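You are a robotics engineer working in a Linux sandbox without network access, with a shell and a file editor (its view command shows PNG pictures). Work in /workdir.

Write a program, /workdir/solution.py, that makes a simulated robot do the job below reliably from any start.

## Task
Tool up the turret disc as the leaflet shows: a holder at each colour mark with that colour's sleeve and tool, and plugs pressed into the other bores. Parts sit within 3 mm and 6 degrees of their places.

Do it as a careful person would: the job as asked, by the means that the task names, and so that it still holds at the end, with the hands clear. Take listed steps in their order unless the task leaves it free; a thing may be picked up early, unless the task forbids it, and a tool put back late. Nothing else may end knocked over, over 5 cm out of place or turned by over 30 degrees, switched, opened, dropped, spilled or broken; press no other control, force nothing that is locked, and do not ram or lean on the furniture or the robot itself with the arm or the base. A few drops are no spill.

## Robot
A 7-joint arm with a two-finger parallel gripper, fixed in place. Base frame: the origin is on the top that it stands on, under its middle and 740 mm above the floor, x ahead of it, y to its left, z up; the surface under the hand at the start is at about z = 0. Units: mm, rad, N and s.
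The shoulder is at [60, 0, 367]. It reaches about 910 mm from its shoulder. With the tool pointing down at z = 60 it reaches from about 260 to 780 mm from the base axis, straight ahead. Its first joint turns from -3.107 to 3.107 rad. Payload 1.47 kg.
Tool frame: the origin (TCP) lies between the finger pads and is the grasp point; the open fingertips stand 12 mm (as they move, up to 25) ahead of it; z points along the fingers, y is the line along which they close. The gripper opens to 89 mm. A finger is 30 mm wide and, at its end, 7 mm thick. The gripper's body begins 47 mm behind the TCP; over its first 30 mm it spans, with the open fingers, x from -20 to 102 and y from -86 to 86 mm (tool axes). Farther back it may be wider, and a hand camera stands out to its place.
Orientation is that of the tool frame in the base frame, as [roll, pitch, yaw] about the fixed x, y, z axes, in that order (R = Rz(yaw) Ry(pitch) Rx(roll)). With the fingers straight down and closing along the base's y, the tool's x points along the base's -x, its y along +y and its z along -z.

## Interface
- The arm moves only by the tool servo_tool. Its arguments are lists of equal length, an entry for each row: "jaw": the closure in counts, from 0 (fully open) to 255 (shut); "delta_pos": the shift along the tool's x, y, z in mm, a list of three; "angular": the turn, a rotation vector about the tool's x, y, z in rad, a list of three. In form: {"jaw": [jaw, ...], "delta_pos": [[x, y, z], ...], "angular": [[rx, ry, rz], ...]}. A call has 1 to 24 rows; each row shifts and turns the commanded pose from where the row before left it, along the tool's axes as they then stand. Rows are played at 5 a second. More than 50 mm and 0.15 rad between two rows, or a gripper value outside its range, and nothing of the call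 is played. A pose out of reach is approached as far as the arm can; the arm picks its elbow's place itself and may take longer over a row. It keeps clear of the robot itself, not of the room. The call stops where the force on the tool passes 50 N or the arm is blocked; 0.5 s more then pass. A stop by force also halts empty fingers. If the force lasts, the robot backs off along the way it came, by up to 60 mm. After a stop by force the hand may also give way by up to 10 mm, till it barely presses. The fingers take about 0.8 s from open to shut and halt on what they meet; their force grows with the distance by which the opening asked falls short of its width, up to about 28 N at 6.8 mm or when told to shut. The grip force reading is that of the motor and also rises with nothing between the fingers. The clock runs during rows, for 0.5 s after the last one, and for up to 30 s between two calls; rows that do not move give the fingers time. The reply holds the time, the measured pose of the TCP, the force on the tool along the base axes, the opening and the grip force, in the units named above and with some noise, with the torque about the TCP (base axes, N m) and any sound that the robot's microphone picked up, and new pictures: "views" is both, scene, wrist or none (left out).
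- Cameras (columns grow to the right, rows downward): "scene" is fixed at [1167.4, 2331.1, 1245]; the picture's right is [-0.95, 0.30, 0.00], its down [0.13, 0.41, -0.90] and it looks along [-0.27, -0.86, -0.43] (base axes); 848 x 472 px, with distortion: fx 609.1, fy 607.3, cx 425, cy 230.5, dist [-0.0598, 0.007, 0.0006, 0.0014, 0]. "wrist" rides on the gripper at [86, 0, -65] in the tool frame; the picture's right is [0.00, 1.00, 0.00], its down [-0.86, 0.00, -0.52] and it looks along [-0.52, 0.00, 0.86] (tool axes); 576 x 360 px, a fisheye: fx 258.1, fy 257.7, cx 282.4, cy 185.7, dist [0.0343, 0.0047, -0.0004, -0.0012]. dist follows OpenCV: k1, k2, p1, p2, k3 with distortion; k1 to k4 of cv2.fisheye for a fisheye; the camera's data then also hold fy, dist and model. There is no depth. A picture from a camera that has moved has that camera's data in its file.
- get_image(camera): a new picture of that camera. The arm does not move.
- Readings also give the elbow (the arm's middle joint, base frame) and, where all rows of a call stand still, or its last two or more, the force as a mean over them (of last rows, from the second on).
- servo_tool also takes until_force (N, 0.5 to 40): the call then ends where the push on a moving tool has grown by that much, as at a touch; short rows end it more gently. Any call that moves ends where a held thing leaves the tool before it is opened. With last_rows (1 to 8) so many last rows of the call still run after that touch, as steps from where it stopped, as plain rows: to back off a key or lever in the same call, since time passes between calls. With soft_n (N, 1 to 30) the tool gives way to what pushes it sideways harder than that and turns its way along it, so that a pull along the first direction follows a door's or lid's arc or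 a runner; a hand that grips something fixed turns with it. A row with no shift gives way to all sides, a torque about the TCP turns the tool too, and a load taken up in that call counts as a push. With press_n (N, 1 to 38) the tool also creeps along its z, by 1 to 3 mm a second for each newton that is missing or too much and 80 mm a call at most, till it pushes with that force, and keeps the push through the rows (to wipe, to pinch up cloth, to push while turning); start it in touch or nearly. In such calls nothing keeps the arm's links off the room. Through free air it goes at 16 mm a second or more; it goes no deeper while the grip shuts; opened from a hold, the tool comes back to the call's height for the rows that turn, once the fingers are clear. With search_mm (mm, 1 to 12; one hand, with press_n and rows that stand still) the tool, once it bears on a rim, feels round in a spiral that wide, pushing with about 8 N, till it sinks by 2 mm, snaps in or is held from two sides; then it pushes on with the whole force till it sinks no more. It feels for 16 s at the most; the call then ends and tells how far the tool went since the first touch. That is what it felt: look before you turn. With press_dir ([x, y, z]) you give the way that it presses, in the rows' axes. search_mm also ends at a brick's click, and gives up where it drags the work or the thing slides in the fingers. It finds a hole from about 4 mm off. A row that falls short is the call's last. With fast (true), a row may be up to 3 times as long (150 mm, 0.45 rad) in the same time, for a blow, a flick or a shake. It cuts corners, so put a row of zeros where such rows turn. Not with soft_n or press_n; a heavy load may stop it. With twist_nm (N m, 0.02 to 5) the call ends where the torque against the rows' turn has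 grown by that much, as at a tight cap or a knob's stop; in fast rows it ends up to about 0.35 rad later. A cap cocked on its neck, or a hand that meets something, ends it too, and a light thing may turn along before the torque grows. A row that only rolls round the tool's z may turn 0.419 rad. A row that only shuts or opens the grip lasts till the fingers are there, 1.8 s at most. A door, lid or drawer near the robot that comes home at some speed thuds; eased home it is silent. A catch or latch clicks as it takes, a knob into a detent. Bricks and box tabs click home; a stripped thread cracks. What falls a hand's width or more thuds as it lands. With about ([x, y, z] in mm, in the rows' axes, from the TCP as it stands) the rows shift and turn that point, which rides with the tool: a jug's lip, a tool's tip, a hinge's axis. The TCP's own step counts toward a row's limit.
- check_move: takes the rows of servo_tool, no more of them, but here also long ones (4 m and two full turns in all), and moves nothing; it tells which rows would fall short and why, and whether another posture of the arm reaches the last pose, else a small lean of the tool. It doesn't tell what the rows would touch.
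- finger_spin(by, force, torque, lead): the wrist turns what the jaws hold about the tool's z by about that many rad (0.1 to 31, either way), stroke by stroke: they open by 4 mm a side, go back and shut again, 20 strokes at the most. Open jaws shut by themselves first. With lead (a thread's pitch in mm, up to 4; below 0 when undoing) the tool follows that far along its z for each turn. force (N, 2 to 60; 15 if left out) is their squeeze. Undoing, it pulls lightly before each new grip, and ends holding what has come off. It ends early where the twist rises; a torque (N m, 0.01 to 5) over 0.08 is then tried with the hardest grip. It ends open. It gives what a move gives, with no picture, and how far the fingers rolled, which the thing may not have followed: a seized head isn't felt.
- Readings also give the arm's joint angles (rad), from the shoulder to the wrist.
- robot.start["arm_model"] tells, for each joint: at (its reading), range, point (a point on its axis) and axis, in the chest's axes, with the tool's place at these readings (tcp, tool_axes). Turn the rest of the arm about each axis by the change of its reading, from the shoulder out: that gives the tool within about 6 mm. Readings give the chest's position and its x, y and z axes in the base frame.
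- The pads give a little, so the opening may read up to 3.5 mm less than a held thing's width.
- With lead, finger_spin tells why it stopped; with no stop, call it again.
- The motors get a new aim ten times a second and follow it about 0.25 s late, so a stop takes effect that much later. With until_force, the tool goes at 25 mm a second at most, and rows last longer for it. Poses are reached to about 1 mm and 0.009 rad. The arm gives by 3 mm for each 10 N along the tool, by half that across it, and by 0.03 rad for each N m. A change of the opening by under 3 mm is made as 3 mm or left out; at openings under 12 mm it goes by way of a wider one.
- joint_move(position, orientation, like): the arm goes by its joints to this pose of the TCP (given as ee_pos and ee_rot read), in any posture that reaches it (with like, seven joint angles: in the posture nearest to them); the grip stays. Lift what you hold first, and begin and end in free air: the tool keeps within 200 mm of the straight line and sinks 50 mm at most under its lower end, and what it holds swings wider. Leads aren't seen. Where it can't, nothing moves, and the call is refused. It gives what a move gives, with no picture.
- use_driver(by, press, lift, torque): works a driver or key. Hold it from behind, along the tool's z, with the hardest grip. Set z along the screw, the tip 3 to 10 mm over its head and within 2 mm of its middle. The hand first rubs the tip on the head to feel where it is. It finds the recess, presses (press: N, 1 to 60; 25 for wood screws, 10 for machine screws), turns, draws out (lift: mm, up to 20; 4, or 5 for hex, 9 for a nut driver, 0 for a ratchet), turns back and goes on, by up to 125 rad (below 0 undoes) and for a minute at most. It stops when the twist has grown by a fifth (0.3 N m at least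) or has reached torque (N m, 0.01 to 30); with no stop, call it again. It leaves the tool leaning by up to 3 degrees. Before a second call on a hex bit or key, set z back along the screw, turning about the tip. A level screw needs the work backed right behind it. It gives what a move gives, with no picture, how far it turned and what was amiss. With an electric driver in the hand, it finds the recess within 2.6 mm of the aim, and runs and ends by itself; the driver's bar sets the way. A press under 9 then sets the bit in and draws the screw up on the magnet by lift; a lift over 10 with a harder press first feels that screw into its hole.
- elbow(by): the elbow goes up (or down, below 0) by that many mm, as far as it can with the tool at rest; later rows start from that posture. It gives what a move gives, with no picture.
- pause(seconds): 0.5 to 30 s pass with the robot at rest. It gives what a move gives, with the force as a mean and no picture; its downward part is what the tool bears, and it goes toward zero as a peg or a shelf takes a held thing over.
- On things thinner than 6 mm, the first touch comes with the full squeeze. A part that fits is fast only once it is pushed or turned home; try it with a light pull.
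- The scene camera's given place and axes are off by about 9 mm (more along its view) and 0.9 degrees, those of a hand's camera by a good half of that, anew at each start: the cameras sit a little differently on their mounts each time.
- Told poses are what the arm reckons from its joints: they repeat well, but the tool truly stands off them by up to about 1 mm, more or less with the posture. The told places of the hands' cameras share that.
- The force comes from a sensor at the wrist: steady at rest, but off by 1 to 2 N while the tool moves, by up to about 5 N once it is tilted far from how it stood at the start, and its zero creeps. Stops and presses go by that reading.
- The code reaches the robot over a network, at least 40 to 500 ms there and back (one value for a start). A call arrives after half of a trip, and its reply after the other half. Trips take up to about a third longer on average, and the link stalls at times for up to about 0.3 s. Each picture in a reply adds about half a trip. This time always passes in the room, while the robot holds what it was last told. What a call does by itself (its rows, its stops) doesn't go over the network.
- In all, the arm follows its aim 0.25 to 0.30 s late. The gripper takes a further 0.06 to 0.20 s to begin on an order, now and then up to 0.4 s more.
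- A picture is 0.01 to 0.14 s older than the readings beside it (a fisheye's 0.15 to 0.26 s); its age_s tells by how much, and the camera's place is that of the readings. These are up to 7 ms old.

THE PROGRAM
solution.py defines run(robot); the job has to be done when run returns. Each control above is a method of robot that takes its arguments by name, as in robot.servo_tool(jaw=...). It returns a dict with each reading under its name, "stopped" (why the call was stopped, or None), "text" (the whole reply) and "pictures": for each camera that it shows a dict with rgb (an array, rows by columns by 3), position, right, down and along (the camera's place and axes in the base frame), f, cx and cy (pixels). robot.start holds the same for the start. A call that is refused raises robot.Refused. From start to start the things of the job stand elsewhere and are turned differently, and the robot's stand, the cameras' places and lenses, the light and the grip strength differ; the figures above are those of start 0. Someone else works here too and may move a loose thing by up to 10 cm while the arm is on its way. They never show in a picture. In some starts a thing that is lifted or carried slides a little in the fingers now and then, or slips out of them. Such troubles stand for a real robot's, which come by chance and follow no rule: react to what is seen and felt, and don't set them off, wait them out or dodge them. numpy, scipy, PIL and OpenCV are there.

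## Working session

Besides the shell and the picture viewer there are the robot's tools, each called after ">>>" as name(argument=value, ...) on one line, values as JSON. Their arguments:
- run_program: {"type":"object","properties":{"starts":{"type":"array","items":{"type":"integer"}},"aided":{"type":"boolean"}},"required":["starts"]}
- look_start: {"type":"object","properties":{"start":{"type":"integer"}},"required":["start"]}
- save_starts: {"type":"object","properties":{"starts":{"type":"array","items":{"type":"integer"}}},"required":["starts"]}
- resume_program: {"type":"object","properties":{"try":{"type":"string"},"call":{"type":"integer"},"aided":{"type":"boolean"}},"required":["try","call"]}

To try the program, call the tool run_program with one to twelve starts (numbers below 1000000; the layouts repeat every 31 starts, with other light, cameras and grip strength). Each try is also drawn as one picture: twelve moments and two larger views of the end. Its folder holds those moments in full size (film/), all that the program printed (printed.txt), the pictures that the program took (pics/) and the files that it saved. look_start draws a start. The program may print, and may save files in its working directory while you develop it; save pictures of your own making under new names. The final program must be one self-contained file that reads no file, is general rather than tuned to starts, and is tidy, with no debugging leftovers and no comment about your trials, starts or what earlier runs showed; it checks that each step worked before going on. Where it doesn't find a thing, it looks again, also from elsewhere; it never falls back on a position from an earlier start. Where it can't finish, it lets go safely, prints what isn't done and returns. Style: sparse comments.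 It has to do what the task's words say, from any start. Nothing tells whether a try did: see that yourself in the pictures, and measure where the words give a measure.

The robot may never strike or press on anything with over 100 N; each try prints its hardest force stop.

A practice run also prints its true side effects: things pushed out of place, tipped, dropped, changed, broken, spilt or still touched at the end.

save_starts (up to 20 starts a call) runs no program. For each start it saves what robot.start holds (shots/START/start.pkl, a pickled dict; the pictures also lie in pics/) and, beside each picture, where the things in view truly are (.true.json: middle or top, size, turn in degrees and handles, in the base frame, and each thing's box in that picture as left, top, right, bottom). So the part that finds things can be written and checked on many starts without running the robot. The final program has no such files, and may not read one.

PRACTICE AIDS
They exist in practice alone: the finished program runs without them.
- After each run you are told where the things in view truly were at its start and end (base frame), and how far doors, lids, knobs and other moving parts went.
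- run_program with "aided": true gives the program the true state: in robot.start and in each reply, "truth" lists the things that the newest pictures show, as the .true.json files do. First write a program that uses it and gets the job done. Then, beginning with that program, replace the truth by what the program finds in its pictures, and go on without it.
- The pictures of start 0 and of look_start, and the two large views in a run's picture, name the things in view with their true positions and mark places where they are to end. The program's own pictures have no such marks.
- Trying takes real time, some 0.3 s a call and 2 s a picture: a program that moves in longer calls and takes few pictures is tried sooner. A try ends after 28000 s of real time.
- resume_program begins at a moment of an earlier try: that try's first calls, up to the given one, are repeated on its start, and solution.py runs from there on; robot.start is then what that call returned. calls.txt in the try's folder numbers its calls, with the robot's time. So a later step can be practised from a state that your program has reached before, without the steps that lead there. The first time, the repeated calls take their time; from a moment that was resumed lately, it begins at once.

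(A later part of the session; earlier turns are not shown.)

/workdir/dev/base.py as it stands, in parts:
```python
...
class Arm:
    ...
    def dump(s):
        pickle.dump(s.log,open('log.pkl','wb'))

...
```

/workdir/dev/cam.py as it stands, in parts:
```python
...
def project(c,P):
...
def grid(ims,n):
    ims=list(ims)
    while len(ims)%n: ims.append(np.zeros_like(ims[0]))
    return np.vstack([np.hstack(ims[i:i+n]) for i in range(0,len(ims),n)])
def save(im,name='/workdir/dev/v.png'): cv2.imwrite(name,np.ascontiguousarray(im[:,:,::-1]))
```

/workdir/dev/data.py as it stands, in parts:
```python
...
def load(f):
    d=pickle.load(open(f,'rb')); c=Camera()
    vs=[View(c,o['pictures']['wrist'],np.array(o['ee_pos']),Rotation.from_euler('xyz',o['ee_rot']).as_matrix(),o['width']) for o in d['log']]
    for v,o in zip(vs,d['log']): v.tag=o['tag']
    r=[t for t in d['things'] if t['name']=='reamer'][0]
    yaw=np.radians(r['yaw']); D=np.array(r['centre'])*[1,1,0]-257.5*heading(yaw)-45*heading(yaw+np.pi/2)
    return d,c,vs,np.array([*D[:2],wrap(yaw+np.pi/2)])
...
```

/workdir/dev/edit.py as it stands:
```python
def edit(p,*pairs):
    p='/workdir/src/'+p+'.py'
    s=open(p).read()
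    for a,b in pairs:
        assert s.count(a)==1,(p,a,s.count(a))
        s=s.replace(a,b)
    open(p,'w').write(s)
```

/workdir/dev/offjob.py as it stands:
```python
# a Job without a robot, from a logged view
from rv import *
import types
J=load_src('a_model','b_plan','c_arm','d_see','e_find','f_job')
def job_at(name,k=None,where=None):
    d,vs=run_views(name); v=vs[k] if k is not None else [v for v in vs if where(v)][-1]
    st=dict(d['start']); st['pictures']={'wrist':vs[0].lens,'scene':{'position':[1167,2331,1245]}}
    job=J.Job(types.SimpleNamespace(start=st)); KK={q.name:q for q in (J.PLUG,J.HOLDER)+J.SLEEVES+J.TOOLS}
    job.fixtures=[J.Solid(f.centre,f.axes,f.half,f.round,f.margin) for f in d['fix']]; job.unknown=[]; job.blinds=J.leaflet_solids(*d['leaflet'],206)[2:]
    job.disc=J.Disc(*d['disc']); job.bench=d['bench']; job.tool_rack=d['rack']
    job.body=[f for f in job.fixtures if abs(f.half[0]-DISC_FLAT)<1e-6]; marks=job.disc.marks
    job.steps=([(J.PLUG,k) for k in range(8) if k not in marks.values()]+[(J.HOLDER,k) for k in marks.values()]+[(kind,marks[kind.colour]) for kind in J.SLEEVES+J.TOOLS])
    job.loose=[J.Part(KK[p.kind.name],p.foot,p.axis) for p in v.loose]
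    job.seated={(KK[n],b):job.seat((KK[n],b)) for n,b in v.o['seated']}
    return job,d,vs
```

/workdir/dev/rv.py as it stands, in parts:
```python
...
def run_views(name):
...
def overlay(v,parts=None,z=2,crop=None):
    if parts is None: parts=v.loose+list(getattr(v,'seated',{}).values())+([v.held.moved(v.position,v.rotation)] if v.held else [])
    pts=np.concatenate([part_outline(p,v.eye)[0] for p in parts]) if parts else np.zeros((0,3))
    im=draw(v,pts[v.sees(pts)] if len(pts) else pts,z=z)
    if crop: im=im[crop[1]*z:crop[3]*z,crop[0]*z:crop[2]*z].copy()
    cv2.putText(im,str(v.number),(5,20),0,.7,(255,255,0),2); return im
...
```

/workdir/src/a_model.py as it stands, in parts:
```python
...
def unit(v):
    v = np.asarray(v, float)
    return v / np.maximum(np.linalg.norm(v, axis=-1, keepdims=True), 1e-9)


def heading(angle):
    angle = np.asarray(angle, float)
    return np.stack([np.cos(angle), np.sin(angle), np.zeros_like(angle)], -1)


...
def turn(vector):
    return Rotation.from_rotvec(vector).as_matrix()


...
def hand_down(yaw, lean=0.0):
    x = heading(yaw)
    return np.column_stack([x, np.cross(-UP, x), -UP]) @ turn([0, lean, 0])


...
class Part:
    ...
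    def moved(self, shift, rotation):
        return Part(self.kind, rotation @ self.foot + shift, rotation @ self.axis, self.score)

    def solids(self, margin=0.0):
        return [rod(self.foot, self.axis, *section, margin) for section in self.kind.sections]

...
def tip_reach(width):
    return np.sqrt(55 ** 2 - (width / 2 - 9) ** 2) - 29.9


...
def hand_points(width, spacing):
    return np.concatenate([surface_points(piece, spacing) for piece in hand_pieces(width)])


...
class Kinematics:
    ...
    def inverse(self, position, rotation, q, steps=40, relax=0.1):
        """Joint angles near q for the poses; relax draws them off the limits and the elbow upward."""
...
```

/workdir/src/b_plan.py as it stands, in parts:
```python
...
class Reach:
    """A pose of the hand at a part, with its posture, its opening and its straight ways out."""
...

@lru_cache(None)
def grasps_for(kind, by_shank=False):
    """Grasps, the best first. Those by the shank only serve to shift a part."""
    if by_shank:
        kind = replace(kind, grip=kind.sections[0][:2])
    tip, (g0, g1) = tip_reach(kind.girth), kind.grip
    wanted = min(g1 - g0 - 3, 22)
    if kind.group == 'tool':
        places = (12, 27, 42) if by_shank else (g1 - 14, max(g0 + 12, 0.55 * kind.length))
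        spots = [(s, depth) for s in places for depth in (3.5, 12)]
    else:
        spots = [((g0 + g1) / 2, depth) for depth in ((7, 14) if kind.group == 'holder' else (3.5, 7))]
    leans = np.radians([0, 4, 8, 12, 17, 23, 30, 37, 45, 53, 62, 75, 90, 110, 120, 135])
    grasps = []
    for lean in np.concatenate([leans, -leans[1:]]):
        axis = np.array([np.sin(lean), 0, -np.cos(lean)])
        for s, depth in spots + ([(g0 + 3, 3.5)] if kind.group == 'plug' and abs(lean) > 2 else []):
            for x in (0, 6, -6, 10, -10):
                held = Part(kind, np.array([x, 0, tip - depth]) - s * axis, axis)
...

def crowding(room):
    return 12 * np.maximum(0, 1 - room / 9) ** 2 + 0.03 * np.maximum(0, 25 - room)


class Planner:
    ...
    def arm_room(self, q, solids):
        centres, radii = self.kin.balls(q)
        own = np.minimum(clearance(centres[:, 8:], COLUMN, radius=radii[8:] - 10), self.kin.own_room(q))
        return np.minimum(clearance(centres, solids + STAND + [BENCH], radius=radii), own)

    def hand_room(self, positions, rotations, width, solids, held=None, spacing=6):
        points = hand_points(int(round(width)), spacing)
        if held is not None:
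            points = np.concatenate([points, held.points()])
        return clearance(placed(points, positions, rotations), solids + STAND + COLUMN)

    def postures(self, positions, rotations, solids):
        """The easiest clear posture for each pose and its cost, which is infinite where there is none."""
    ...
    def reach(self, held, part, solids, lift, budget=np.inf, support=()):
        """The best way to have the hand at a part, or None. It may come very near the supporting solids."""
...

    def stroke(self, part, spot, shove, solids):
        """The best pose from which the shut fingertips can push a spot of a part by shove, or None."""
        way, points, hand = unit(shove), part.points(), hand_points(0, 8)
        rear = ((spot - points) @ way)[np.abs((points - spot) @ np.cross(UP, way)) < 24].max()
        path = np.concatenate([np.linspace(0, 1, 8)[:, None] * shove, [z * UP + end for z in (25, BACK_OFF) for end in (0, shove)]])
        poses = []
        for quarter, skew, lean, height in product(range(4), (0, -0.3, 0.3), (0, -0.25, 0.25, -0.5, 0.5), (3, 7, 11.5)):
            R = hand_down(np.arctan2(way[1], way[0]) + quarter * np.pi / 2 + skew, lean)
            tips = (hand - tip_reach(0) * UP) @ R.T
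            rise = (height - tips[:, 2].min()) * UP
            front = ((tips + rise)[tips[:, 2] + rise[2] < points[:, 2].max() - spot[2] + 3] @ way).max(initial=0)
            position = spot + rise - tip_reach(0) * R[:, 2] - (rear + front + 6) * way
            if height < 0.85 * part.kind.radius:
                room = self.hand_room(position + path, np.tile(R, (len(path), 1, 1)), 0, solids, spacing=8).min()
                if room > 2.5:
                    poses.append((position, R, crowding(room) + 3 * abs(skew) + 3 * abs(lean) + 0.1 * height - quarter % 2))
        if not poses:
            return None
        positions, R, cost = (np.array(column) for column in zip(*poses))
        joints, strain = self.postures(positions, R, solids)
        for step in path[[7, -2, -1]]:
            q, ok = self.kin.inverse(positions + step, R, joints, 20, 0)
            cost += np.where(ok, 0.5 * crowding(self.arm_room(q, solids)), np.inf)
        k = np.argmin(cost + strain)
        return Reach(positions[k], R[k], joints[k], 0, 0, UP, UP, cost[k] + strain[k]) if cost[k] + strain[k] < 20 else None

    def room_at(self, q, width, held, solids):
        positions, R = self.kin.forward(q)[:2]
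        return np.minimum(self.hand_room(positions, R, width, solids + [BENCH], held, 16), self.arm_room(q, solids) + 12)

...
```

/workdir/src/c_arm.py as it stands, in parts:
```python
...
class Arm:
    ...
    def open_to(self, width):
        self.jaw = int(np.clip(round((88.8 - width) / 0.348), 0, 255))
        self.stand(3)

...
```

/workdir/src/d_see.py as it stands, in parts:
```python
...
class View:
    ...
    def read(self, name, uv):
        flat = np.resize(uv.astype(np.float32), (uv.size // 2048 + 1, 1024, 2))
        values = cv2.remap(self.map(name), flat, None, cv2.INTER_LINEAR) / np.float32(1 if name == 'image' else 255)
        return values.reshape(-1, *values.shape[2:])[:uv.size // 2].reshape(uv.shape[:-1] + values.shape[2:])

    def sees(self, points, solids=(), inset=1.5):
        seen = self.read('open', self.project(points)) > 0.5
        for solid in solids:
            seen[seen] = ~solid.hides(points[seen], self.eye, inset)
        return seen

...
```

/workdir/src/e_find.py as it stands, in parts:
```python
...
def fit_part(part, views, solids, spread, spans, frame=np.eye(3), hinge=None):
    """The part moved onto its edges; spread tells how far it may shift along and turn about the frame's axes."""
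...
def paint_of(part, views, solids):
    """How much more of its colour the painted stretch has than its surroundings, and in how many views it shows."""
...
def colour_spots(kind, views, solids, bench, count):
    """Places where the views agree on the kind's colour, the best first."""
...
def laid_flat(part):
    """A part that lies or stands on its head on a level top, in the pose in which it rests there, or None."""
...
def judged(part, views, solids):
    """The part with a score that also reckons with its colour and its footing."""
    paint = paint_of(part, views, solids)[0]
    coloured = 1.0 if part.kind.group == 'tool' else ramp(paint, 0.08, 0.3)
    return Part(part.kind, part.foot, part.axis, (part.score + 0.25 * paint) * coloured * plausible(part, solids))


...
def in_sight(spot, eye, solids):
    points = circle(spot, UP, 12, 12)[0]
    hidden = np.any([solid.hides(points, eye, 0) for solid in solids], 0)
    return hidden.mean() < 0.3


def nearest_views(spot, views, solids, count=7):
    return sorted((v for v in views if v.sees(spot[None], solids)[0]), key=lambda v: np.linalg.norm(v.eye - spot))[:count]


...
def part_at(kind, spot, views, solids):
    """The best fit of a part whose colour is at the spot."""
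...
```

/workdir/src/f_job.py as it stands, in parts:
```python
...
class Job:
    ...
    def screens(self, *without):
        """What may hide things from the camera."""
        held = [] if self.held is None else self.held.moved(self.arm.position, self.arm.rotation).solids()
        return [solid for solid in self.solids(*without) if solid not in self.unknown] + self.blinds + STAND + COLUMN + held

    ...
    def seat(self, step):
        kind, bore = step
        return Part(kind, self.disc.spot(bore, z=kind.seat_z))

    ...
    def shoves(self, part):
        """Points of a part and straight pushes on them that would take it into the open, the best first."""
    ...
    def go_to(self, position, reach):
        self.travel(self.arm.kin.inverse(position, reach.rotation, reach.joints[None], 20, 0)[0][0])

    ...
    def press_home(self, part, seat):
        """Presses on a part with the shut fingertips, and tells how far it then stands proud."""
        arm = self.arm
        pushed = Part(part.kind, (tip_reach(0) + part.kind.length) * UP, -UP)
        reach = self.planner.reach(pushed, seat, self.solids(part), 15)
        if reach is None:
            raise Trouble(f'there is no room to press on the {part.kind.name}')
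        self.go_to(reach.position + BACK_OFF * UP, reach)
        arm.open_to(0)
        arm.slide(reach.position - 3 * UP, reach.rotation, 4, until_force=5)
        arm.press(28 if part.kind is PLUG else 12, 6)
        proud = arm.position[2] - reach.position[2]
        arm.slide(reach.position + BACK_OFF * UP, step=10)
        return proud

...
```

View /workdir/dev/v.png

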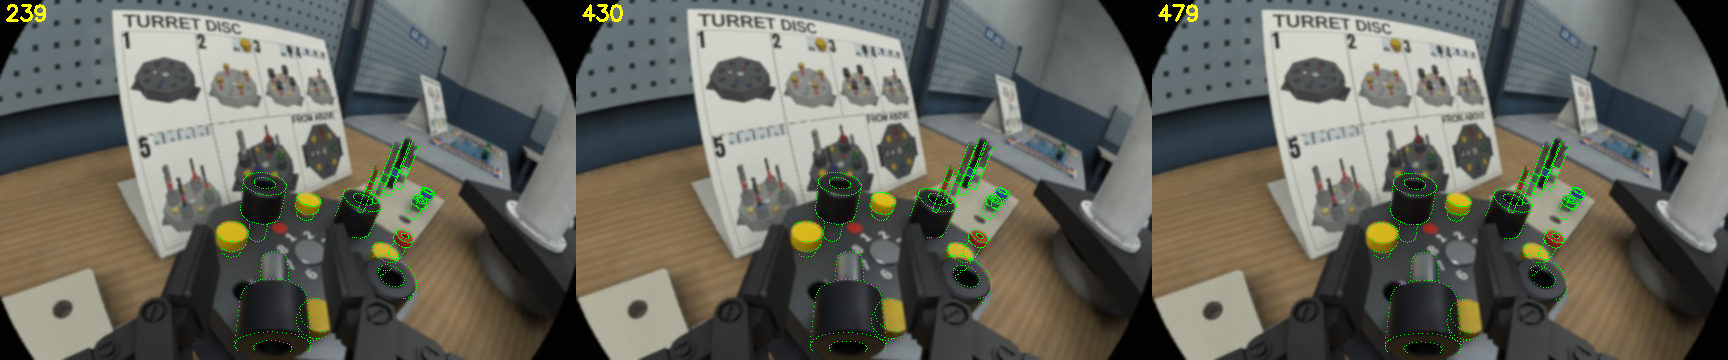

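```bash
cd /workdir/dev; cat > t1.py <<'E'
from offjob import *
import cam
np.set_printoptions(suppress=True,precision=1,linewidth=200)
ims=[]
for name,spot in (('021_start189',[217,-228,5]),('021_start194',[154,-181,12]),('021_start197',[0,160,40])):
    d,vs=run_views(name); spot=np.array(spot,float)
    c=[v for v in vs[-90:] if v.sees(spot[None],d['fix']+J.STAND)[0]]
    c=sorted(c,key=lambda v:np.linalg.norm(v.eye-spot))
    ch=[c[0]]+[next(v for v in c if np.linalg.norm(v.eye-c[0].eye)>120)]
    ims+=[overlay(v,z=1) for v in ch]
    job,d,vs=job_at(name,len(vs)-1); print(name,job.disc.pose,job.tool_rack,[(p.kind.name,p.foot,p.axis) for p in job.loose if not p.upright], [v.project(spot) for v in ch])
cam.save(cam.grid([ims[k] for k in (0,2,4,1,3,5)],3))
E
python3 t1.py; tail -22 ../runs/021_start189/log.txt | cut -c1-150 | grep -v "refused\|swing"| head -12;  tail -22 ../runs/021_start194/log.txt | cut -c1-150| grep -v "refused\|swing" | head -12
```

```text
021_start189 [ 351.2 -218.    -1.6] [  66.8 -228.3    0. ] [('spot drill', array([ 221.1, -272.4,    5. ]), array([-0.1,  1. ,  0. ]))] [array([267.5, 154.2]), array([285.4, 100.8])]
021_start194 [ 249.8 -268.5   -1.6] [ -34.7 -278.6    0. ] [('blue sleeve', array([ 143.3, -197.2,    9.5]), array([0.6, 0.8, 0.1]))] [array([191.2, 180.4]), array([233.1, 154.1])]
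1098 2747.7 loose 28s 1/1 views 20 v315 
        spot drill f[ 221.2 -272.3    5. ] a[-0.06   0.998  0.   ] s0.82 err [1.6 0.1 0. ] tilt 90/90
1098 2747.7   plan 6s None
1098 2747.7 SURVEY
1133 2846.9 review 14
1133 2846.9 loose 66s 1/1 views 15 v330 
        spot drill f[ 229.2 -270.6    5. ] a[-0.067  0.998  0.   ] s0.62 err [9.2 1.8 0. ] tilt 90/90
1133 2846.9 loose 65s 1/1 views 15 v330 
        spot drill f[ 229.2 -270.6    5. ] a[-0.067  0.998  0.   ] s0.62 err [9.2 1.8 0. ] tilt 90/90
1133 2846.9 SURVEY
1169 2945.2 review 14
1169 2945.2 loose 19s 1/1 views 15 v345 
        core drill f[-116.4 -314.1    6. ] a[0. 0. 1.] s0.57 err [ 1.6 -1.1  0. ] tilt 0/0 
        blue sleeve f[ 145.2 -198.2    9.5] a[0.558 0.823 0.104] s0.78 err [ 1.8 -1.6 -0.5] tilt 84/84
 940 2220.5 loose 21s 5/5 views 20 v272 
        core drill f[-116.7 -313.7    6. ] a[0. 0. 1.] s0.58 err [ 1.3 -0.7  0. ] tilt 0/0 
        blue sleeve f[ 143.3 -197.1    9.5] a[0.57  0.815 0.104] s0.84 err [ 0.1 -0.7 -0.5] tilt 84/84
 940 2220.5 SURVEY
 978 2318.6 review 10
 978 2318.6 loose 10s 5/5 views 15 v287 
        core drill f[-116.3 -314.2    6. ] a[0. 0. 1.] s0.56 err [ 1.7 -1.2  0. ] tilt 0/0 
        blue sleeve f[ 145.2 -198.4    9.5] a[0.538 0.836 0.104] s0.79 err [ 1.5 -1.5 -0.5] tilt 84/84
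1001 2369.1 loose 11s 5/5 views 20 v292 
        core drill f[-116.9 -313.6    6. ] a[0. 0. 1.] s0.57 err [ 1.1 -0.6  0. ] tilt 0/0 Traceback (most recent call last):
  File "/workdir/dev/t1.py", line 9, in <module>
    ch=[c[0]]+[next(v for v in c if np.linalg.norm(v.eye-c[0].eye)>120)]
        ~^^^
IndexError: list index out of range
```

View /workdir/dev/v.png

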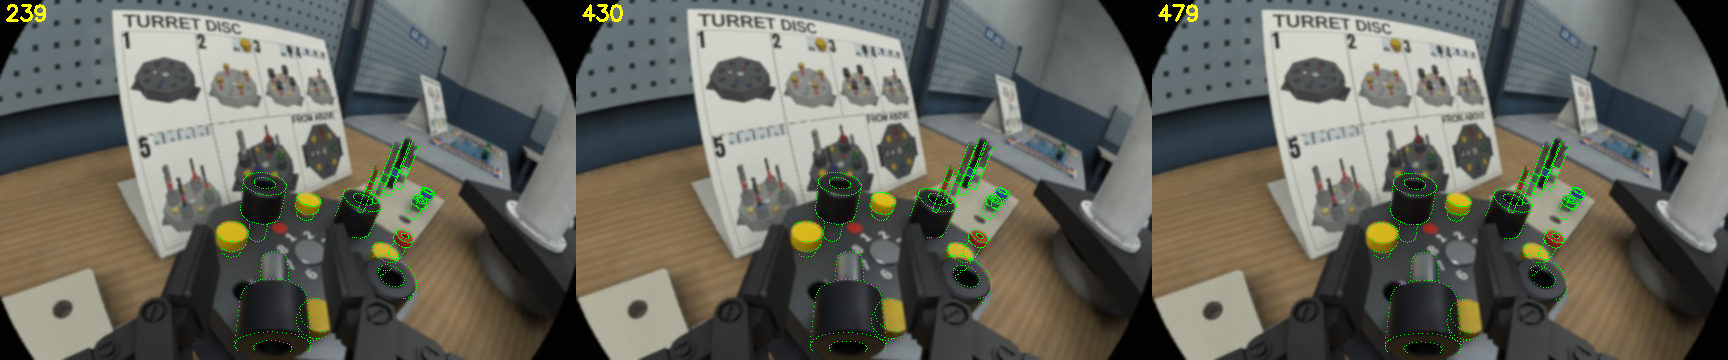

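```bash
cd /workdir/dev; cat > t1.py <<'E'
from offjob import *
import cam
np.set_printoptions(suppress=True,precision=1,linewidth=200)
ims=[]
for name,spot,rng in (('021_start189',[217,-228,5],(-60,None)),('021_start194',[154,-181,12],(-60,None)),('021_start197',[15,169,25],(240,287))):
    d,vs=run_views(name); spot=np.array(spot,float)
    c=[v for v in vs[rng[0]:rng[1]] if v.sees(spot[None],d['fix']+J.STAND)[0]]
    c=sorted(c,key=lambda v:np.linalg.norm(v.eye-spot))
    ch=[c[0]]+[next((v for v in c if np.linalg.norm(v.eye-c[0].eye)>120),c[-1])]
    ims+=[overlay(v,z=1) for v in ch]; print(len(c),[v.project(spot) for v in ch])
cam.save(cam.grid([ims[k] for k in (0,2,4,1,3,5)],3))
E
python3 t1.py
```

```text
33 [array([267.3, 154.5]), array([286.3, 101.4])]
34 [array([191.2, 180.4]), array([233.1, 154.1])]Traceback (most recent call last):
  File "/workdir/dev/t1.py", line 9, in <module>
    ch=[c[0]]+[next((v for v in c if np.linalg.norm(v.eye-c[0].eye)>120),c[-1])]
        ~^^^
IndexError: list index out of range
```

View /workdir/dev/v.png

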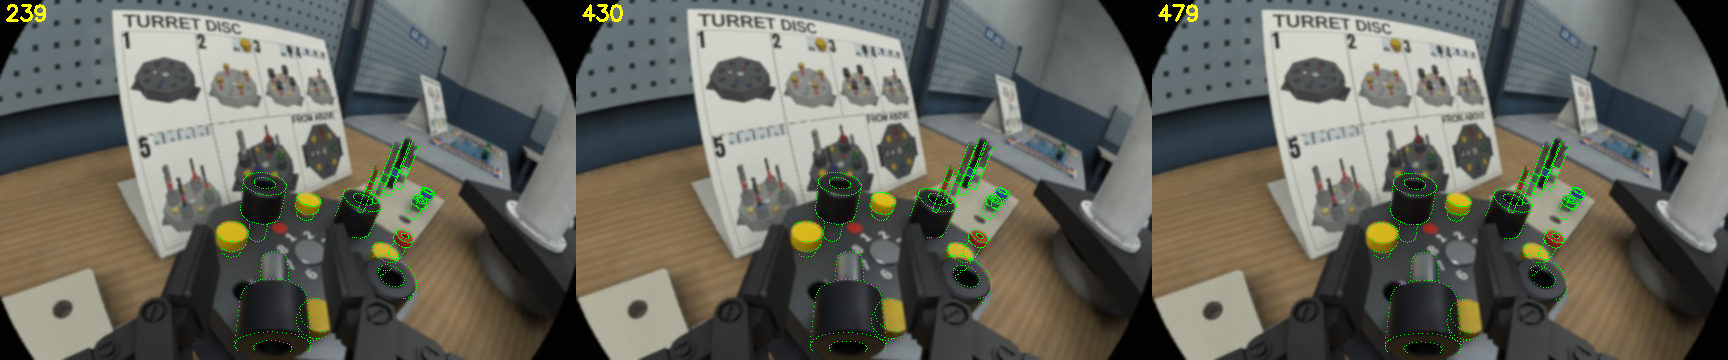

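```bash
cd /workdir/dev; cat > t1.py <<'E'
from offjob import *
import cam
np.set_printoptions(suppress=True,precision=2,linewidth=200)
ims=[]
for name,spot,rng in (('021_start189',[217,-228,5],(-60,None)),('021_start194',[154,-181,12],(-60,None))):
    d,vs=run_views(name); spot=np.array(spot,float)
    c=[v for v in vs[rng[0]:rng[1]] if v.sees(spot[None],d['fix']+J.STAND)[0]]
    c=sorted(c,key=lambda v:np.linalg.norm(v.eye-spot))
    ch=[c[0]]+[next((v for v in c if np.linalg.norm(v.eye-c[0].eye)>120),c[-1])]
    ims+=[overlay(v,z=1) for v in ch]
job,d,vs=job_at('021_start197',286); vs=vs[240:287]
job.loose=[p for p in job.loose if p.kind is not J.HOLDER]
sc=job.screens()
for spot in J.colour_spots(J.HOLDER,vs,sc,job.bench,9):
    near=J.nearest_views(spot,vs,sc); p=J.part_at(J.HOLDER,spot,vs,sc)
    print(spot,len(near),p.foot,p.axis,round(p.score,2),J.paint_of(p,near,sc), round(J.fit_part(p,near,sc,[0]*6,(2,)).score,2))
    if p.foot[0]<60 and p.score>0.5: ims+=[overlay(v,z=1) for v in near[:2]]; print([v.project(p.head) for v in near[:2]])
cam.save(cam.grid(ims[:6],3))
E
python3 t1.py
```

```text
[108.29  99.96  49.35] 4 [135.26 145.49  55.38] [-0.44 -0.88 -0.17] 0.27 (0.5360068082809448, 4) 0.14
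[1180.56  173.64   35.71] 7 [1192.07  170.58  -28.62] [0. 0. 1.] 0.0 (0.6529369354248047, 7) 0.2
[  95.6  -111.86   53.71] 7 [  88.98 -112.1     0.  ] [0. 0. 1.] 0.14 (0.2689840793609619, 6) 0.1
[468.89 146.57  87.72] 7 [471.33  95.09  88.  ] [-0.04  1.    0.  ] 0.57 (0.5194341540336609, 7) 0.44
[118.13 -72.13  59.19] 7 [120.27 -71.77   0.  ] [0. 0. 1.] 0.07 (0.18285749852657318, 7) 0.09
[ 321.39 -682.63   44.01] 7 [ 325.86 -699.78  -27.84] [0. 0. 1.] 0.0 (0.6397423148155212, 7) 0.23
[ 16.18 170.11  13.42] 4 [-10.57 171.96  72.83] [ 0.47  0.01 -0.88] 0.77 (0.4081195592880249, 1) 0.57
[array([155.9, 200.2]), array([ 36.82, 233.7 ])]
[ 25.91 138.29  12.49] 3 [ 32.78 140.08 -52.  ] [0. 0. 1.] 0.0 (0.11254429072141647, 3) 0.1
[1175.56  172.43   77.94] 4 [1164.44  164.19   46.05] [0. 0. 1.] 0.1 (0.18821169435977936, 3) 0.16
```

View /workdir/dev/v.png

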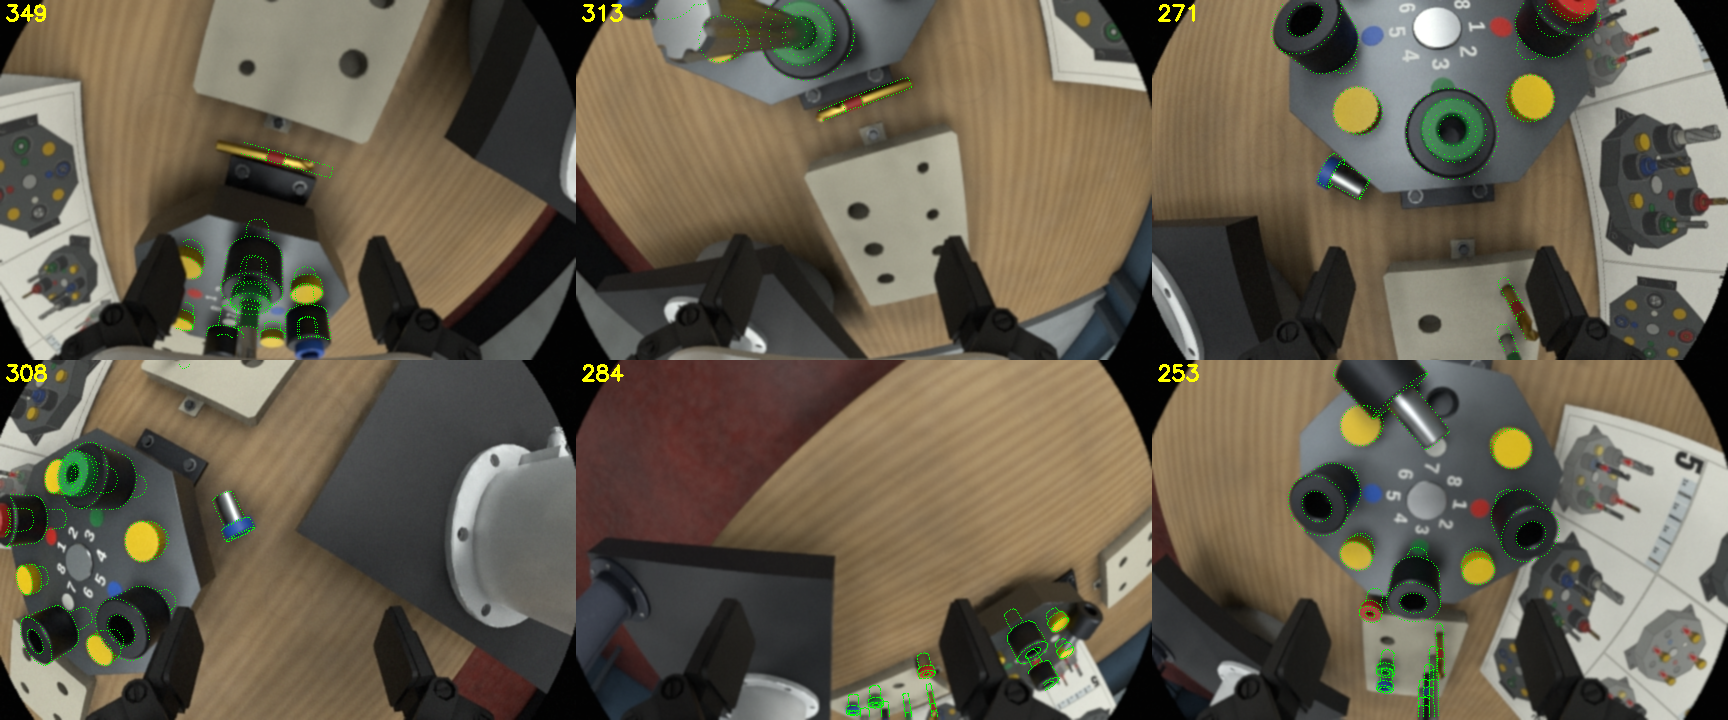

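```bash
cd /workdir/dev; cat dropeval.py; cat de.sh; cat rv.py | head -30
```

```text
from offjob import *
cases=pickle.load(open('drops.pkl','rb')); KK={q.name:q for q in (J.PLUG,J.HOLDER)+J.SLEEVES+J.TOOLS}
def case(i):
    run,k,name,foot,axis,floor,t=cases[i]; job,d,vs=job_at(run,k); p=J.Part(KK[name],foot,axis,0.8); job.loose.append(p); return job,p,job.undone()[0]
def solve(job,p,step):
    m=job.plan_move(p,[job.seat(step)],step,26)
    if m: return 'direct %.0f'%m.cost
    for targets in filter(None,job.resting_places(p.kind)):
        m=job.plan_move(p,targets,None,45)
        if m: return 'shift %.0f %s'%(m.cost,'up' if m.target.upright else 'flat')
    for spot,shove in job.shoves(p)[:30]:
        if job.planner.stroke(p,spot,shove,job.solids(p)): return 'push'
    return 'none'
if __name__=='__main__':
    for i in map(int,sys.argv[1:]):
        job,p,step=case(i); t=time.time(); r=solve(job,p,step)
        print(i,cases[i][0],p.kind.name.replace(' ','_'),cases[i][5],r,'%.0fs'%(time.time()-t),p.at(p.kind.length/2).round(),p.axis,flush=True)
#!/bin/sh
# de.sh ids... : evaluate the given cases on two cores
cd /workdir/dev; echo "$@" | tr ' ' '\n' | OMP_NUM_THREADS=1 xargs -n 3 -P 2 python3 dropeval.py
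from data import *
def run_views(name):
    d=pickle.load(open(glob.glob(f'/workdir/runs/{name}/views.pkl')[0],'rb')); c=Camera(); c.mount,c.gain=d['mount'],d['gain']
    vs=[]
    for k,o in enumerate(d['views']):
        v=View(c,o['pic'],o['position'],o['rotation'],o['width']); v.o=o; v.number=k; vs.append(v)
        v.held=o['held'] and Part(K[o['held'][0]],*o['held'][1:])
        v.loose=[Part(K[n],f,a) for n,f,a in o['loose']]
        if d['disc']: v.seated={(K[n],b):Part(K[n],Disc(*d['disc']).spot(b,z=K[n].seat_z)) for n,b in o['seated']}
    d['fix']=[Solid(*f) for f in d['fixtures']]
    if d['disc']:
        k=[i for i,f in enumerate(d['fix']) if abs(f.half[0]-DISC_FLAT)<1e-6]
        if k: d['fix'][k[0]:k[0]+(10 if any(f.half[0]==16 for f in d['fix']) else 9)]=disc_solids(*d['disc'][0])
    for f in d['fix']:  # old rack height
        if f.half[2]==13 and f.half[0] in (80,110): f.half[2]=f.centre[2]=12
    k=[i for i,f in enumerate(d['fix']) if abs(f.half[0]-LEAFLET_HALF)<1e-6]
    if k:
        face=d['fix'][k[0]]; e=face.centre-face.axes@[0,LEAFLET_HEIGHT/2,-3]; a=face.axes[:,0]
        d['leaflet']=(e[0],e[1],np.arctan2(a[1],a[0])+np.pi/2); n=next(i for i,f in enumerate(d['fix']) if f.half[1]==2000)
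        d['fix'][k[0]:n]=leaflet_solids(*d['leaflet'])
    return d,vs
def overlay(v,parts=None,z=2,crop=None):
    if parts is None: parts=v.loose+list(getattr(v,'seated',{}).values())+([v.held.moved(v.position,v.rotation)] if v.held else [])
    pts=np.concatenate([part_outline(p,v.eye)[0] for p in parts]) if parts else np.zeros((0,3))
    im=draw(v,pts[v.sees(pts)] if len(pts) else pts,z=z)
    if crop: im=im[crop[1]*z:crop[3]*z,crop[0]*z:crop[2]*z].copy()
    cv2.putText(im,str(v.number),(5,20),0,.7,(255,255,0),2); return im
if __name__=='__main__':
    d,vs=run_views(sys.argv[1]); a=sys.argv[2:]
    if a[0]=='c': cam.save(cam.grid([overlay(vs[int(k)],z=2,crop=(150,70,420,360)) for k in a[1:]],3))
```

```bash
cd /workdir/dev; ls -t *.txt *.log *.out 2>/dev/null | head; python3 -c "
import pickle;c=pickle.load(open('drops.pkl','rb'));print(len(c),c[0],c[-1])"; for f in $(ls -t *.txt | head -4); do echo $f $(wc -l < $f) $(grep -c ' none ' $f) $(grep -c ' push ' $f); done
```

```text
mon.txt
o1.txt
o2.txt
fa.txt
hard.txt
de1.txt
de0.txt
drops.txt
f2.txt
f1.txt
176 ('014_start3', 73, np.str_('red sleeve'), array([  78.3034698 , -466.50153529,   11.85784472]), array([-0.47869739,  0.87641871,  0.05233596]), 0, 0.027559113243068367) ('019_start148', 48, np.str_('tool holder'), array([ 755.6056322 , -295.77742858,   25.        ]), array([ 0.08283559, -0.99656323,  0.        ]), 0, 0)
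mon.txt 636 0 0
o1.txt 52 0 0
o2.txt 50 0 0
fa.txt 54 0 0
```

```bash
cd /workdir/dev; cat hard.txt | head -3 | cut -c1-400; for f in de1.txt de0.txt drops.txt; do echo $f $(wc -l < $f) $(grep -c ' none ' $f) $(grep -c ' push ' $f); done; cat de0.txt de1.txt | grep ' none \| push ' | cut -c1-110; cat edit.py
```

```text
8
11
19
de1.txt 88 12 8
de0.txt 88 7 7
drops.txt 177 0 0
8 014_start5 green_sleeve 66 none 1s [ 368. -229.   79.] [-0.88  0.47  0.05]
20 015_start113 tool_holder 0 push 4s [516. 127.  23.] [-0.77  0.64  0.  ]
22 015_start113 green_sleeve 26 none 19s [233. -94.  39.] [-0.01 -1.    0.05]
24 015_start56 twist_drill 0 none 7s [ 179. -269.    8.] [-0.93 -0.38  0.  ]
40 015_start79 twist_drill 26 none 10s [ 201. -119.   34.] [0.04 1.   0.  ]
48 018_start109 blanking_plug 0 push 16s [ 352. -193.   12.] [ 0.9  -0.31  0.31]
70 018_start32 tool_holder 0 push 1s [ 376. -307.   21.] [ 0.03 -1.    0.05]
88 018_start38 spot_drill 66 none 16s [349. 198.  71.] [0.65 0.76 0.  ]
94 018_start38 red_sleeve 0 push 3s [246. 115.  15.] [0.99 0.06 0.16]
96 018_start39 tool_holder 0 none 9s [ 170. -373.   25.] [-0.88  0.45 -0.1 ]
112 018_start93 tool_holder 0 push 2s [575.  94.  22.] [ 0.23 -0.97  0.  ]
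124 019_start133 spot_drill 26 push 3s [ 133. -350.   35.] [-0.93  0.1   0.36]
126 019_start133 core_drill 66 push 1s [ 396. -178.   84.] [ 0.94 -0.29 -0.16]
134 019_start134 blue_sleeve 26 none 4s [   2. -179.   39.] [ 0.99 -0.13  0.05]
11 014_start5 tool_holder 0 none 12s [ 749. -373.   22.] [-0.36 -0.93  0.  ]
19 015_start113 spot_drill 0 push 4s [251. -43.  18.] [-0.27  0.91 -0.31]
23 015_start113 core_drill 26 push 13s [ 160. -225.   36.] [-0.33  0.94  0.  ]
35 015_start64 core_drill 0 none 16s [605. -88.  10.] [-0.89  0.46  0.  ]
37 015_start64 reamer 0 none 9s [ 344. -120.   25.] [ 0.87  0.38 -0.31]
45 015_start79 red_sleeve 26 none 10s [177. -50.  35.] [ 0.46 -0.81  0.36]
47 015_start79 tool_holder 0 push 2s [712. 172.  22.] [-0.    0.99  0.1 ]
55 018_start109 blue_sleeve 66 none 31s [ 146. -234.   75.] [0.74 0.57 0.36]
73 018_start35 red_sleeve 66 none 54s [532.  87.  76.] [-0.65  0.71  0.26]
75 018_start35 spot_drill 0 none 14s [359. -26.  25.] [ 0.17  0.87 -0.45]
77 018_start35 blanking_plug 26 none 23s [592. 238.  38.] [-0.27  0.91  0.31]
79 018_start35 core_drill 66 push 20s [540. 149.  75.] [ 0.35 -0.93 -0.1 ]
93 018_start38 blue_sleeve 26 none 10s [270.  -3.  39.] [ 0.32 -0.95  0.05]
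113 018_start93 green_sleeve 26 none 23s [ 218. -170.   39.] [ 0.04 -1.    0.05]
127 019_start133 twist_drill 0 push 6s [ 249. -177.   20.] [-0.29 -0.95  0.16]
129 019_start134 red_sleeve 0 push 12s [342. -89.  13.] [ 0.97 -0.26  0.05]
151 019_start142 core_drill 66 none 21s [ 431. -332.   75.] [-0.87 -0.5   0.05]
159 019_start143 tool_holder 0 push 1s [ 399. -280.   22.] [-0.25  0.97  0.  ]
173 019_start148 tool_holder 0 push 3s [ 709. -384.   22.] [0.9  0.44 0.  ]
175 019_start148 tool_holder 0 none 7s [ 759. -332.   25.] [ 0.08 -1.    0.  ]
def edit(p,*pairs):
    p='/workdir/src/'+p+'.py'
    s=open(p).read()
    for a,b in pairs:
        assert s.count(a)==1,(p,a,s.count(a))
        s=s.replace(a,b)
    open(p,'w').write(s)
```

```bash
cd /workdir/dev; cp -r ../src src_021; cat > t1.py <<'E'
from offjob import *
cases=pickle.load(open('drops.pkl','rb'))
print(len(J.hand_points(0,16)),len(J.hand_points(0,8)))
E
python3 t1.py
python3 - <<'E'
from edit import edit
s=open('/workdir/src/b_plan.py').read()
a=s.index('    def stroke(self'); b=s.index('    def room_at(self')
new='''    def stroke(self, part, spot, shove, solids):
        """The best pose from which the shut fingertips can push a spot of a part by shove, or None."""
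        way, points = unit(shove), part.points() - spot
        rear = -(points @ way)[np.abs(points @ np.cross(UP, way)) < 24].min()
        positions, R, cost = pushing_poses(part.kind.radius, round(points[:, 2].max()))
        frame = np.column_stack([way, np.cross(UP, way), UP])
        positions, R, room = spot + positions @ frame.T - (rear + 6) * way, frame @ R, np.full(len(R), 30.0)
        stages = [(0, 0, 30), (1, 0, 30), (0.5, 0, 30)] + [(share, 0, 8) for share in np.linspace(0, 1, 8)]
        for share, back, spacing in stages + list(product((0, 1), (25, BACK_OFF), [8])):
            at = positions + share * shove - back * R[:, :, 2]
            room = np.minimum(room, self.hand_room(at, R, 0, solids, spacing=spacing))
            keep = np.flatnonzero(room > 2.5)
            keep = keep[np.argsort((cost + crowding(room))[keep])[:200 if share == 0.5 else None]]
            positions, R, cost, room = positions[keep], R[keep], cost[keep], room[keep]
            if not len(R):
                return None
        joints, strain = self.postures(positions, R, solids)
        cost = cost + crowding(room) + strain
        for share, back in ((1, 0), (0, BACK_OFF), (1, BACK_OFF)):
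            q, ok = self.kin.inverse(positions + share * shove - back * R[:, :, 2], R, joints, 20, 0)
            cost += np.where(ok, 0.5 * crowding(self.arm_room(q, solids)), np.inf)
        k = cost.argmin()
        return Reach(positions[k], R[k], joints[k], 0, 0, -R[k, :, 2], UP, cost[k]) if cost[k] < 20 else None

'''
edit('b_plan',(s[a:b],new),('def crowding(room):','''@lru_cache(None)
def pushing_poses(radius, top):
    """Poses of the shut hand that bear, along x, on a part at the origin with that radius and height, and their costs."""
    tilts = [0 * UP] + [size * way for size in (0.25, 0.5, 0.8) for way in heading(np.arange(8) * np.pi / 4)]
    poses = []
    for quarter, skew, tilt, offset in product(range(4), (0, -0.3, 0.3), tilts, (0, -7, 7)):
        R, tip = turn(tilt) @ hand_down(quarter * np.pi / 2 + skew), [offset, 0, tip_reach(0)]
        points = (hand_points(0, 4) - tip) @ R.T
        for height in (3, 7, 11.5) if quarter % 2 or not offset else ():
            rise = height - points[:, 2].min()
            if rise < 1.1 * radius:
                front = points[points[:, 2] + rise < top + 3, 0].max(initial=0)
                cost = 3 * abs(skew) + 3 * np.linalg.norm(tilt) + 0.1 * (rise + abs(offset)) - quarter % 2
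                poses.append(([-front, 0, rise] - R @ tip, R, cost))
    return [np.array(column) for column in zip(*poses)]


def crowding(room):'''))
edit('f_job',('''        self.go_to(reach.position + BACK_OFF * UP, reach)
        arm.open_to(0)
        try:''','''        self.go_to(reach.position + BACK_OFF * reach.out, reach)
        arm.open_to(0)
        try:'''))
E
cat > t1.py <<'E'
from offjob import *
np.set_printoptions(suppress=True,precision=2,linewidth=200)
for name,k in (('021_start189',316),('021_start194',273)):
    job,d,vs=job_at(name,k); p=[p for p in job.loose if not p.upright][0]; print(p.foot,p.axis)
    t=time.time(); sh=job.shoves(p); print(len(sh))
    for i,(spot,shove) in enumerate(sh):
        r=job.planner.stroke(p,spot,shove,job.solids(p))
        if r: print(i,shove,r.position,r.rotation[:,2],r.rotation[:,0],r.joints,round(r.cost,1),'%.0fs'%(time.time()-t))
        if i>25: break
E
python3 t1.py
```

```text
737 2473
[ 221.23 -272.35    5.  ] [-0.06  1.    0.  ]
40
[ 143.28 -197.14    9.5 ] [0.57 0.81 0.1 ]
11
2 [67.18 67.18  0.  ] [ 122.39 -210.14   39.19] [-0.25  0.   -0.97] [-0.86  0.47  0.22] [-0.27  0.35 -0.63  2.98  0.3   0.04  2.44] 8.8 1s
9 [-49.5 -49.5   0. ] [ 184.   -148.05   38.95] [-0.25  0.   -0.97] [-0.69  0.71  0.17] [-0.63  0.23 -0.26  2.95 -0.82  0.18 -2.42] 6.1 2s
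10 [49.5 49.5  0. ] [ 122.69 -207.05   38.95] [-0.   -0.25 -0.97] [ 0.71 -0.69  0.17] [-1.81  0.29  0.36  2.84 -2.62  0.26  1.94] 7.5 2s
```

```bash
cd /workdir/dev; python3 - <<'E'
from edit import edit
s=open('/workdir/src/b_plan.py').read()
a=s.index('    for quarter, skew, tilt, offset in product'); b=s.index('    return [np.array(column) for column in zip(*poses)]\n\n\ndef crowding')
new='''    for quarter, skew, tilt, offset in product(range(4), (0, -0.3, 0.3), tilts, (0, -6, 6)):
        R = turn(tilt) @ hand_down(quarter * np.pi / 2 + skew)
        position = [0, offset, 0] - tip_reach(0) * R[:, 2]
        x, y, z = (hand_points(0, 4) @ R.T + position).T
        for rise in np.array([3, 7, 11.5]) - z.min():
            if z[np.abs(y) < 2.5].min(initial=np.inf) + rise < 1.1 * radius:
                cost = 3 * abs(skew) + 3 * np.linalg.norm(tilt) + 0.1 * rise + 0.2 * abs(offset) - quarter % 2
                poses.append((position + [-x[z + rise < top + 3].max(initial=0), 0, rise], R, cost))
'''
edit('b_plan',(s[a:b],new))
E
python3 t1.py
```

```text
[ 221.23 -272.35    5.  ] [-0.06  1.    0.  ]
40
2 [ -0. -95.   0.] [ 206.21 -172.82   31.83] [ 0.51  0.51 -0.7 ] [0.11 0.77 0.63] [-1.46  0.96 -0.17  2.26 -2.22 -0.87 -0.68] 13.1 0s
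9 [ 0. 95.  0.] [ 208.43 -295.85   32.3 ] [ 0.34  0.34 -0.88] [-0.22 -0.88 -0.42] [-1.29  0.48 -0.    2.45  0.8   0.63 -0.17] 9.1 1s
11 [ -0. -70.   0.] [ 206.21 -172.82   31.83] [ 0.51  0.51 -0.7 ] [0.11 0.77 0.63] [-1.46  0.96 -0.17  2.26 -2.22 -0.87 -0.68] 13.1 1s
12 [ 0. 70.  0.] [ 208.43 -295.85   32.3 ] [ 0.34  0.34 -0.88] [-0.22 -0.88 -0.42] [-1.29  0.48 -0.    2.45  0.8   0.63 -0.17] 9.0 1s
18 [ 0. 95.  0.] [ 206.21 -293.78   31.83] [ 0.51  0.51 -0.7 ] [0.11 0.77 0.63] [-1.52  1.11 -0.07  1.72 -2.45 -1.08 -0.27] 13.1 1s
24 [ -0. -45.   0.] [ 206.21 -172.82   31.83] [ 0.51  0.51 -0.7 ] [0.11 0.77 0.63] [-1.46  0.96 -0.17  2.26 -2.22 -0.87 -0.68] 13.1 2s
25 [ 0. 45.  0.] [ 206.43 -297.79   30.45] [ 0.17  0.17 -0.97] [ 0.02 -0.98 -0.17] [-1.7   0.46  0.43  2.61  0.13  0.23  0.15] 5.8 2s
[ 143.28 -197.14    9.5 ] [0.57 0.81 0.1 ]
11
2 [67.18 67.18  0.  ] [ 126.93 -211.3    38.95] [-0.   -0.25 -0.97] [ 0.71 -0.69  0.17] [-1.53  0.28  0.17  2.81 -2.69  0.22  2.09] 9.9 1s
9 [-49.5 -49.5   0. ] [ 184.63 -148.68   38.95] [-0.25  0.   -0.97] [-0.69  0.71  0.17] [-0.63  0.23 -0.26  2.95 -0.82  0.19 -2.43] 6.7 3s
10 [49.5 49.5  0. ] [ 122.69 -207.05   38.95] [-0.   -0.25 -0.97] [ 0.71 -0.69  0.17] [-1.81  0.29  0.36  2.84 -2.62  0.26  1.94] 7.5 3s
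```

```bash
cd /workdir/dev; time ./de.sh $(cat hard.txt) > de2.txt 2>&1; wc -l de2.txt; grep -v "direct\|shift" de2.txt | cut -c1-110
```

```text
34 de2.txt
48 018_start109 blanking_plug 0 push 6s [ 352. -193.   12.] [ 0.9  -0.31  0.31]
70 018_start32 tool_holder 0 push 3s [ 376. -307.   21.] [ 0.03 -1.    0.05]
88 018_start38 spot_drill 66 push 7s [349. 198.  71.] [0.65 0.76 0.  ]
94 018_start38 red_sleeve 0 push 5s [246. 115.  15.] [0.99 0.06 0.16]
124 019_start133 spot_drill 26 push 4s [ 133. -350.   35.] [-0.93  0.1   0.36]
96 018_start39 tool_holder 0 none 6s [ 170. -373.   25.] [-0.88  0.45 -0.1 ]
real	1m30.479s
user	2m49.531s
sys	0m3.098s
```

```bash
cd /workdir/dev; cat > cf.py <<'E'
from offjob import *
import re
rng=np.random.default_rng(0); KK={q.name:q for q in (J.PLUG,J.HOLDER)+J.SLEEVES+J.TOOLS}; out=[]
for f in sorted(glob.glob('../runs/019*/log.txt')+glob.glob('../runs/02[01]*/log.txt'))[int(sys.argv[1])::2]:
    name=f.split('/')[2]; L=open(f).read()
    try: job,d,vs=job_at(name,5)
    except Exception as e: print(name,e); continue
    for k,kind in re.findall(r'refit v(\d+) ([a-z ]+?) \[',L):
        v=vs[int(k)]
        if v.width>80: continue
        job.loose=[J.Part(KK[p.kind.name],p.foot,p.axis) for p in v.loose]; job.seated={(KK[n],b):job.seat((KK[n],b)) for n,b in v.o['seated']}
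        ps=[p for p in job.loose if p.kind.name==kind]
        if not ps: continue
        p=min(ps,key=lambda p:np.linalg.norm(p.head-v.position)); sc=job.screens(p)
        there=any(x['name']==kind and np.linalg.norm(p.at(p.kind.length/2)-x['centre'])<7 for x in v.o['truth'])
        for fake in (0,1):
            q=p.moved(heading(rng.uniform(0,6.3))*rng.uniform(12,45),np.eye(3)) if fake else p
            if fake and not J.in_sight(q.top,v.eye,sc): continue
            flat=J.laid_flat(q); spread=[0,0,0,0] if q.upright else [0,0,0,0.12] if flat else [0.7,0.03,0.03,0.12]
            e=J.fit_part(flat or q,[v],sc,[2.5,2.5,*spread],(7,5,3,2,2)); paint,n=J.paint_of(e,[v],sc)
            out.append((name,int(k),kind,bool(q.upright),'fake' if fake else 'there' if there else 'gone',e.score,paint,n,J.judged(e,[v],sc).score,np.linalg.norm(e.head-q.head)))
pickle.dump(out,open('cf%s.pkl'%sys.argv[1],'wb'))
E
export OMP_NUM_THREADS=1; time (python3 cf.py 0 & python3 cf.py 1; wait); cat > cf2.py <<'E'
import pickle,numpy as np
np.set_printoptions(suppress=True,precision=2,linewidth=200)
o=pickle.load(open('cf0.pkl','rb'))+pickle.load(open('cf1.pkl','rb'))
for g in ('plug','holder','sleeve','drill|reamer'):
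    for st in ('there','gone','fake'):
        r=[x for x in o if any(w in x[2] for w in g.split('|')) and x[4]==st and x[9]<6]
        if r:
            e=np.sort([x[5] for x in r]); j=np.sort([x[8] for x in r])
            print(g,st,len(r),'edge',e[:8] if st=='there' else e[-8:],'judged',j[:8] if st=='there' else j[-8:])
print([(x[0],x[1],round(x[5],2),round(x[6],2),round(x[8],2)) for x in o if x[4]=='there' and x[8]<0.3])
E
python3 cf2.py
```

```text
plug there 255 edge [0.25 0.25 0.27 0.3  0.32 0.35 0.36 0.38] judged [0.   0.   0.01 0.02 0.12 0.23 0.35 0.38]
plug gone 4 edge [0. 0. 0. 0.] judged [-0.  0.  0.  0.]
plug fake 252 edge [0.19 0.2  0.2  0.2  0.2  0.24 0.26 0.28] judged [0.22 0.26 0.26 0.3  0.31 0.31 0.34 0.34]
holder there 234 edge [0.23 0.24 0.24 0.25 0.25 0.26 0.28 0.28] judged [0.22 0.22 0.24 0.41 0.41 0.41 0.42 0.42]
holder gone 6 edge [0.02 0.04 0.1  0.12 0.23 0.24] judged [0.   0.   0.24 0.26 0.46 0.46]
holder fake 240 edge [0.22 0.22 0.22 0.24 0.25 0.25 0.26 0.27] judged [0.29 0.29 0.3  0.3  0.32 0.33 0.38 0.42]
sleeve there 155 edge [0.41 0.42 0.42 0.45 0.47 0.47 0.47 0.48] judged [0.56 0.63 0.64 0.65 0.67 0.67 0.67 0.69]
sleeve fake 145 edge [0.21 0.21 0.22 0.25 0.28 0.28 0.31 0.52] judged [0.09 0.12 0.14 0.16 0.17 0.17 0.19 0.2 ]
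drill|reamer there 198 edge [0.31 0.36 0.4  0.4  0.42 0.43 0.44 0.44] judged [0.36 0.4  0.4  0.42 0.43 0.46 0.46 0.46]
drill|reamer gone 59 edge [0.49 0.49 0.49 0.49 0.49 0.49 0.5  0.51] judged [0.58 0.59 0.6  0.6  0.61 0.61 0.61 0.63]
drill|reamer fake 249 edge [0.47 0.48 0.49 0.49 0.49 0.52 0.62 0.68] judged [0.47 0.48 0.49 0.49 0.56 0.62 0.64 0.66]
[('021_start186', 21, 0.62, 0.12, np.float64(0.12)), ('021_start194', 80, 0.42, 0.07, np.float64(0.0)), ('021_start205', 18, 0.25, 0.09, np.float64(0.01)), ('021_start205', 35, 0.38, 0.09, np.float64(0.02)), ('020_start185', 28, 0.55, 0.06, np.float64(0.0)), ('021_start189', 27, 0.56, 0.16, np.float64(0.23)), ('021_start197', 239, 0.49, 0.18, np.float64(0.24)), ('021_start197', 430, 0.5, 0.17, np.float64(0.22)), ('021_start197', 479, 0.5, 0.17, np.float64(0.22))]
real	0m39.299s
user	1m6.383s
sys	0m2.926s
```

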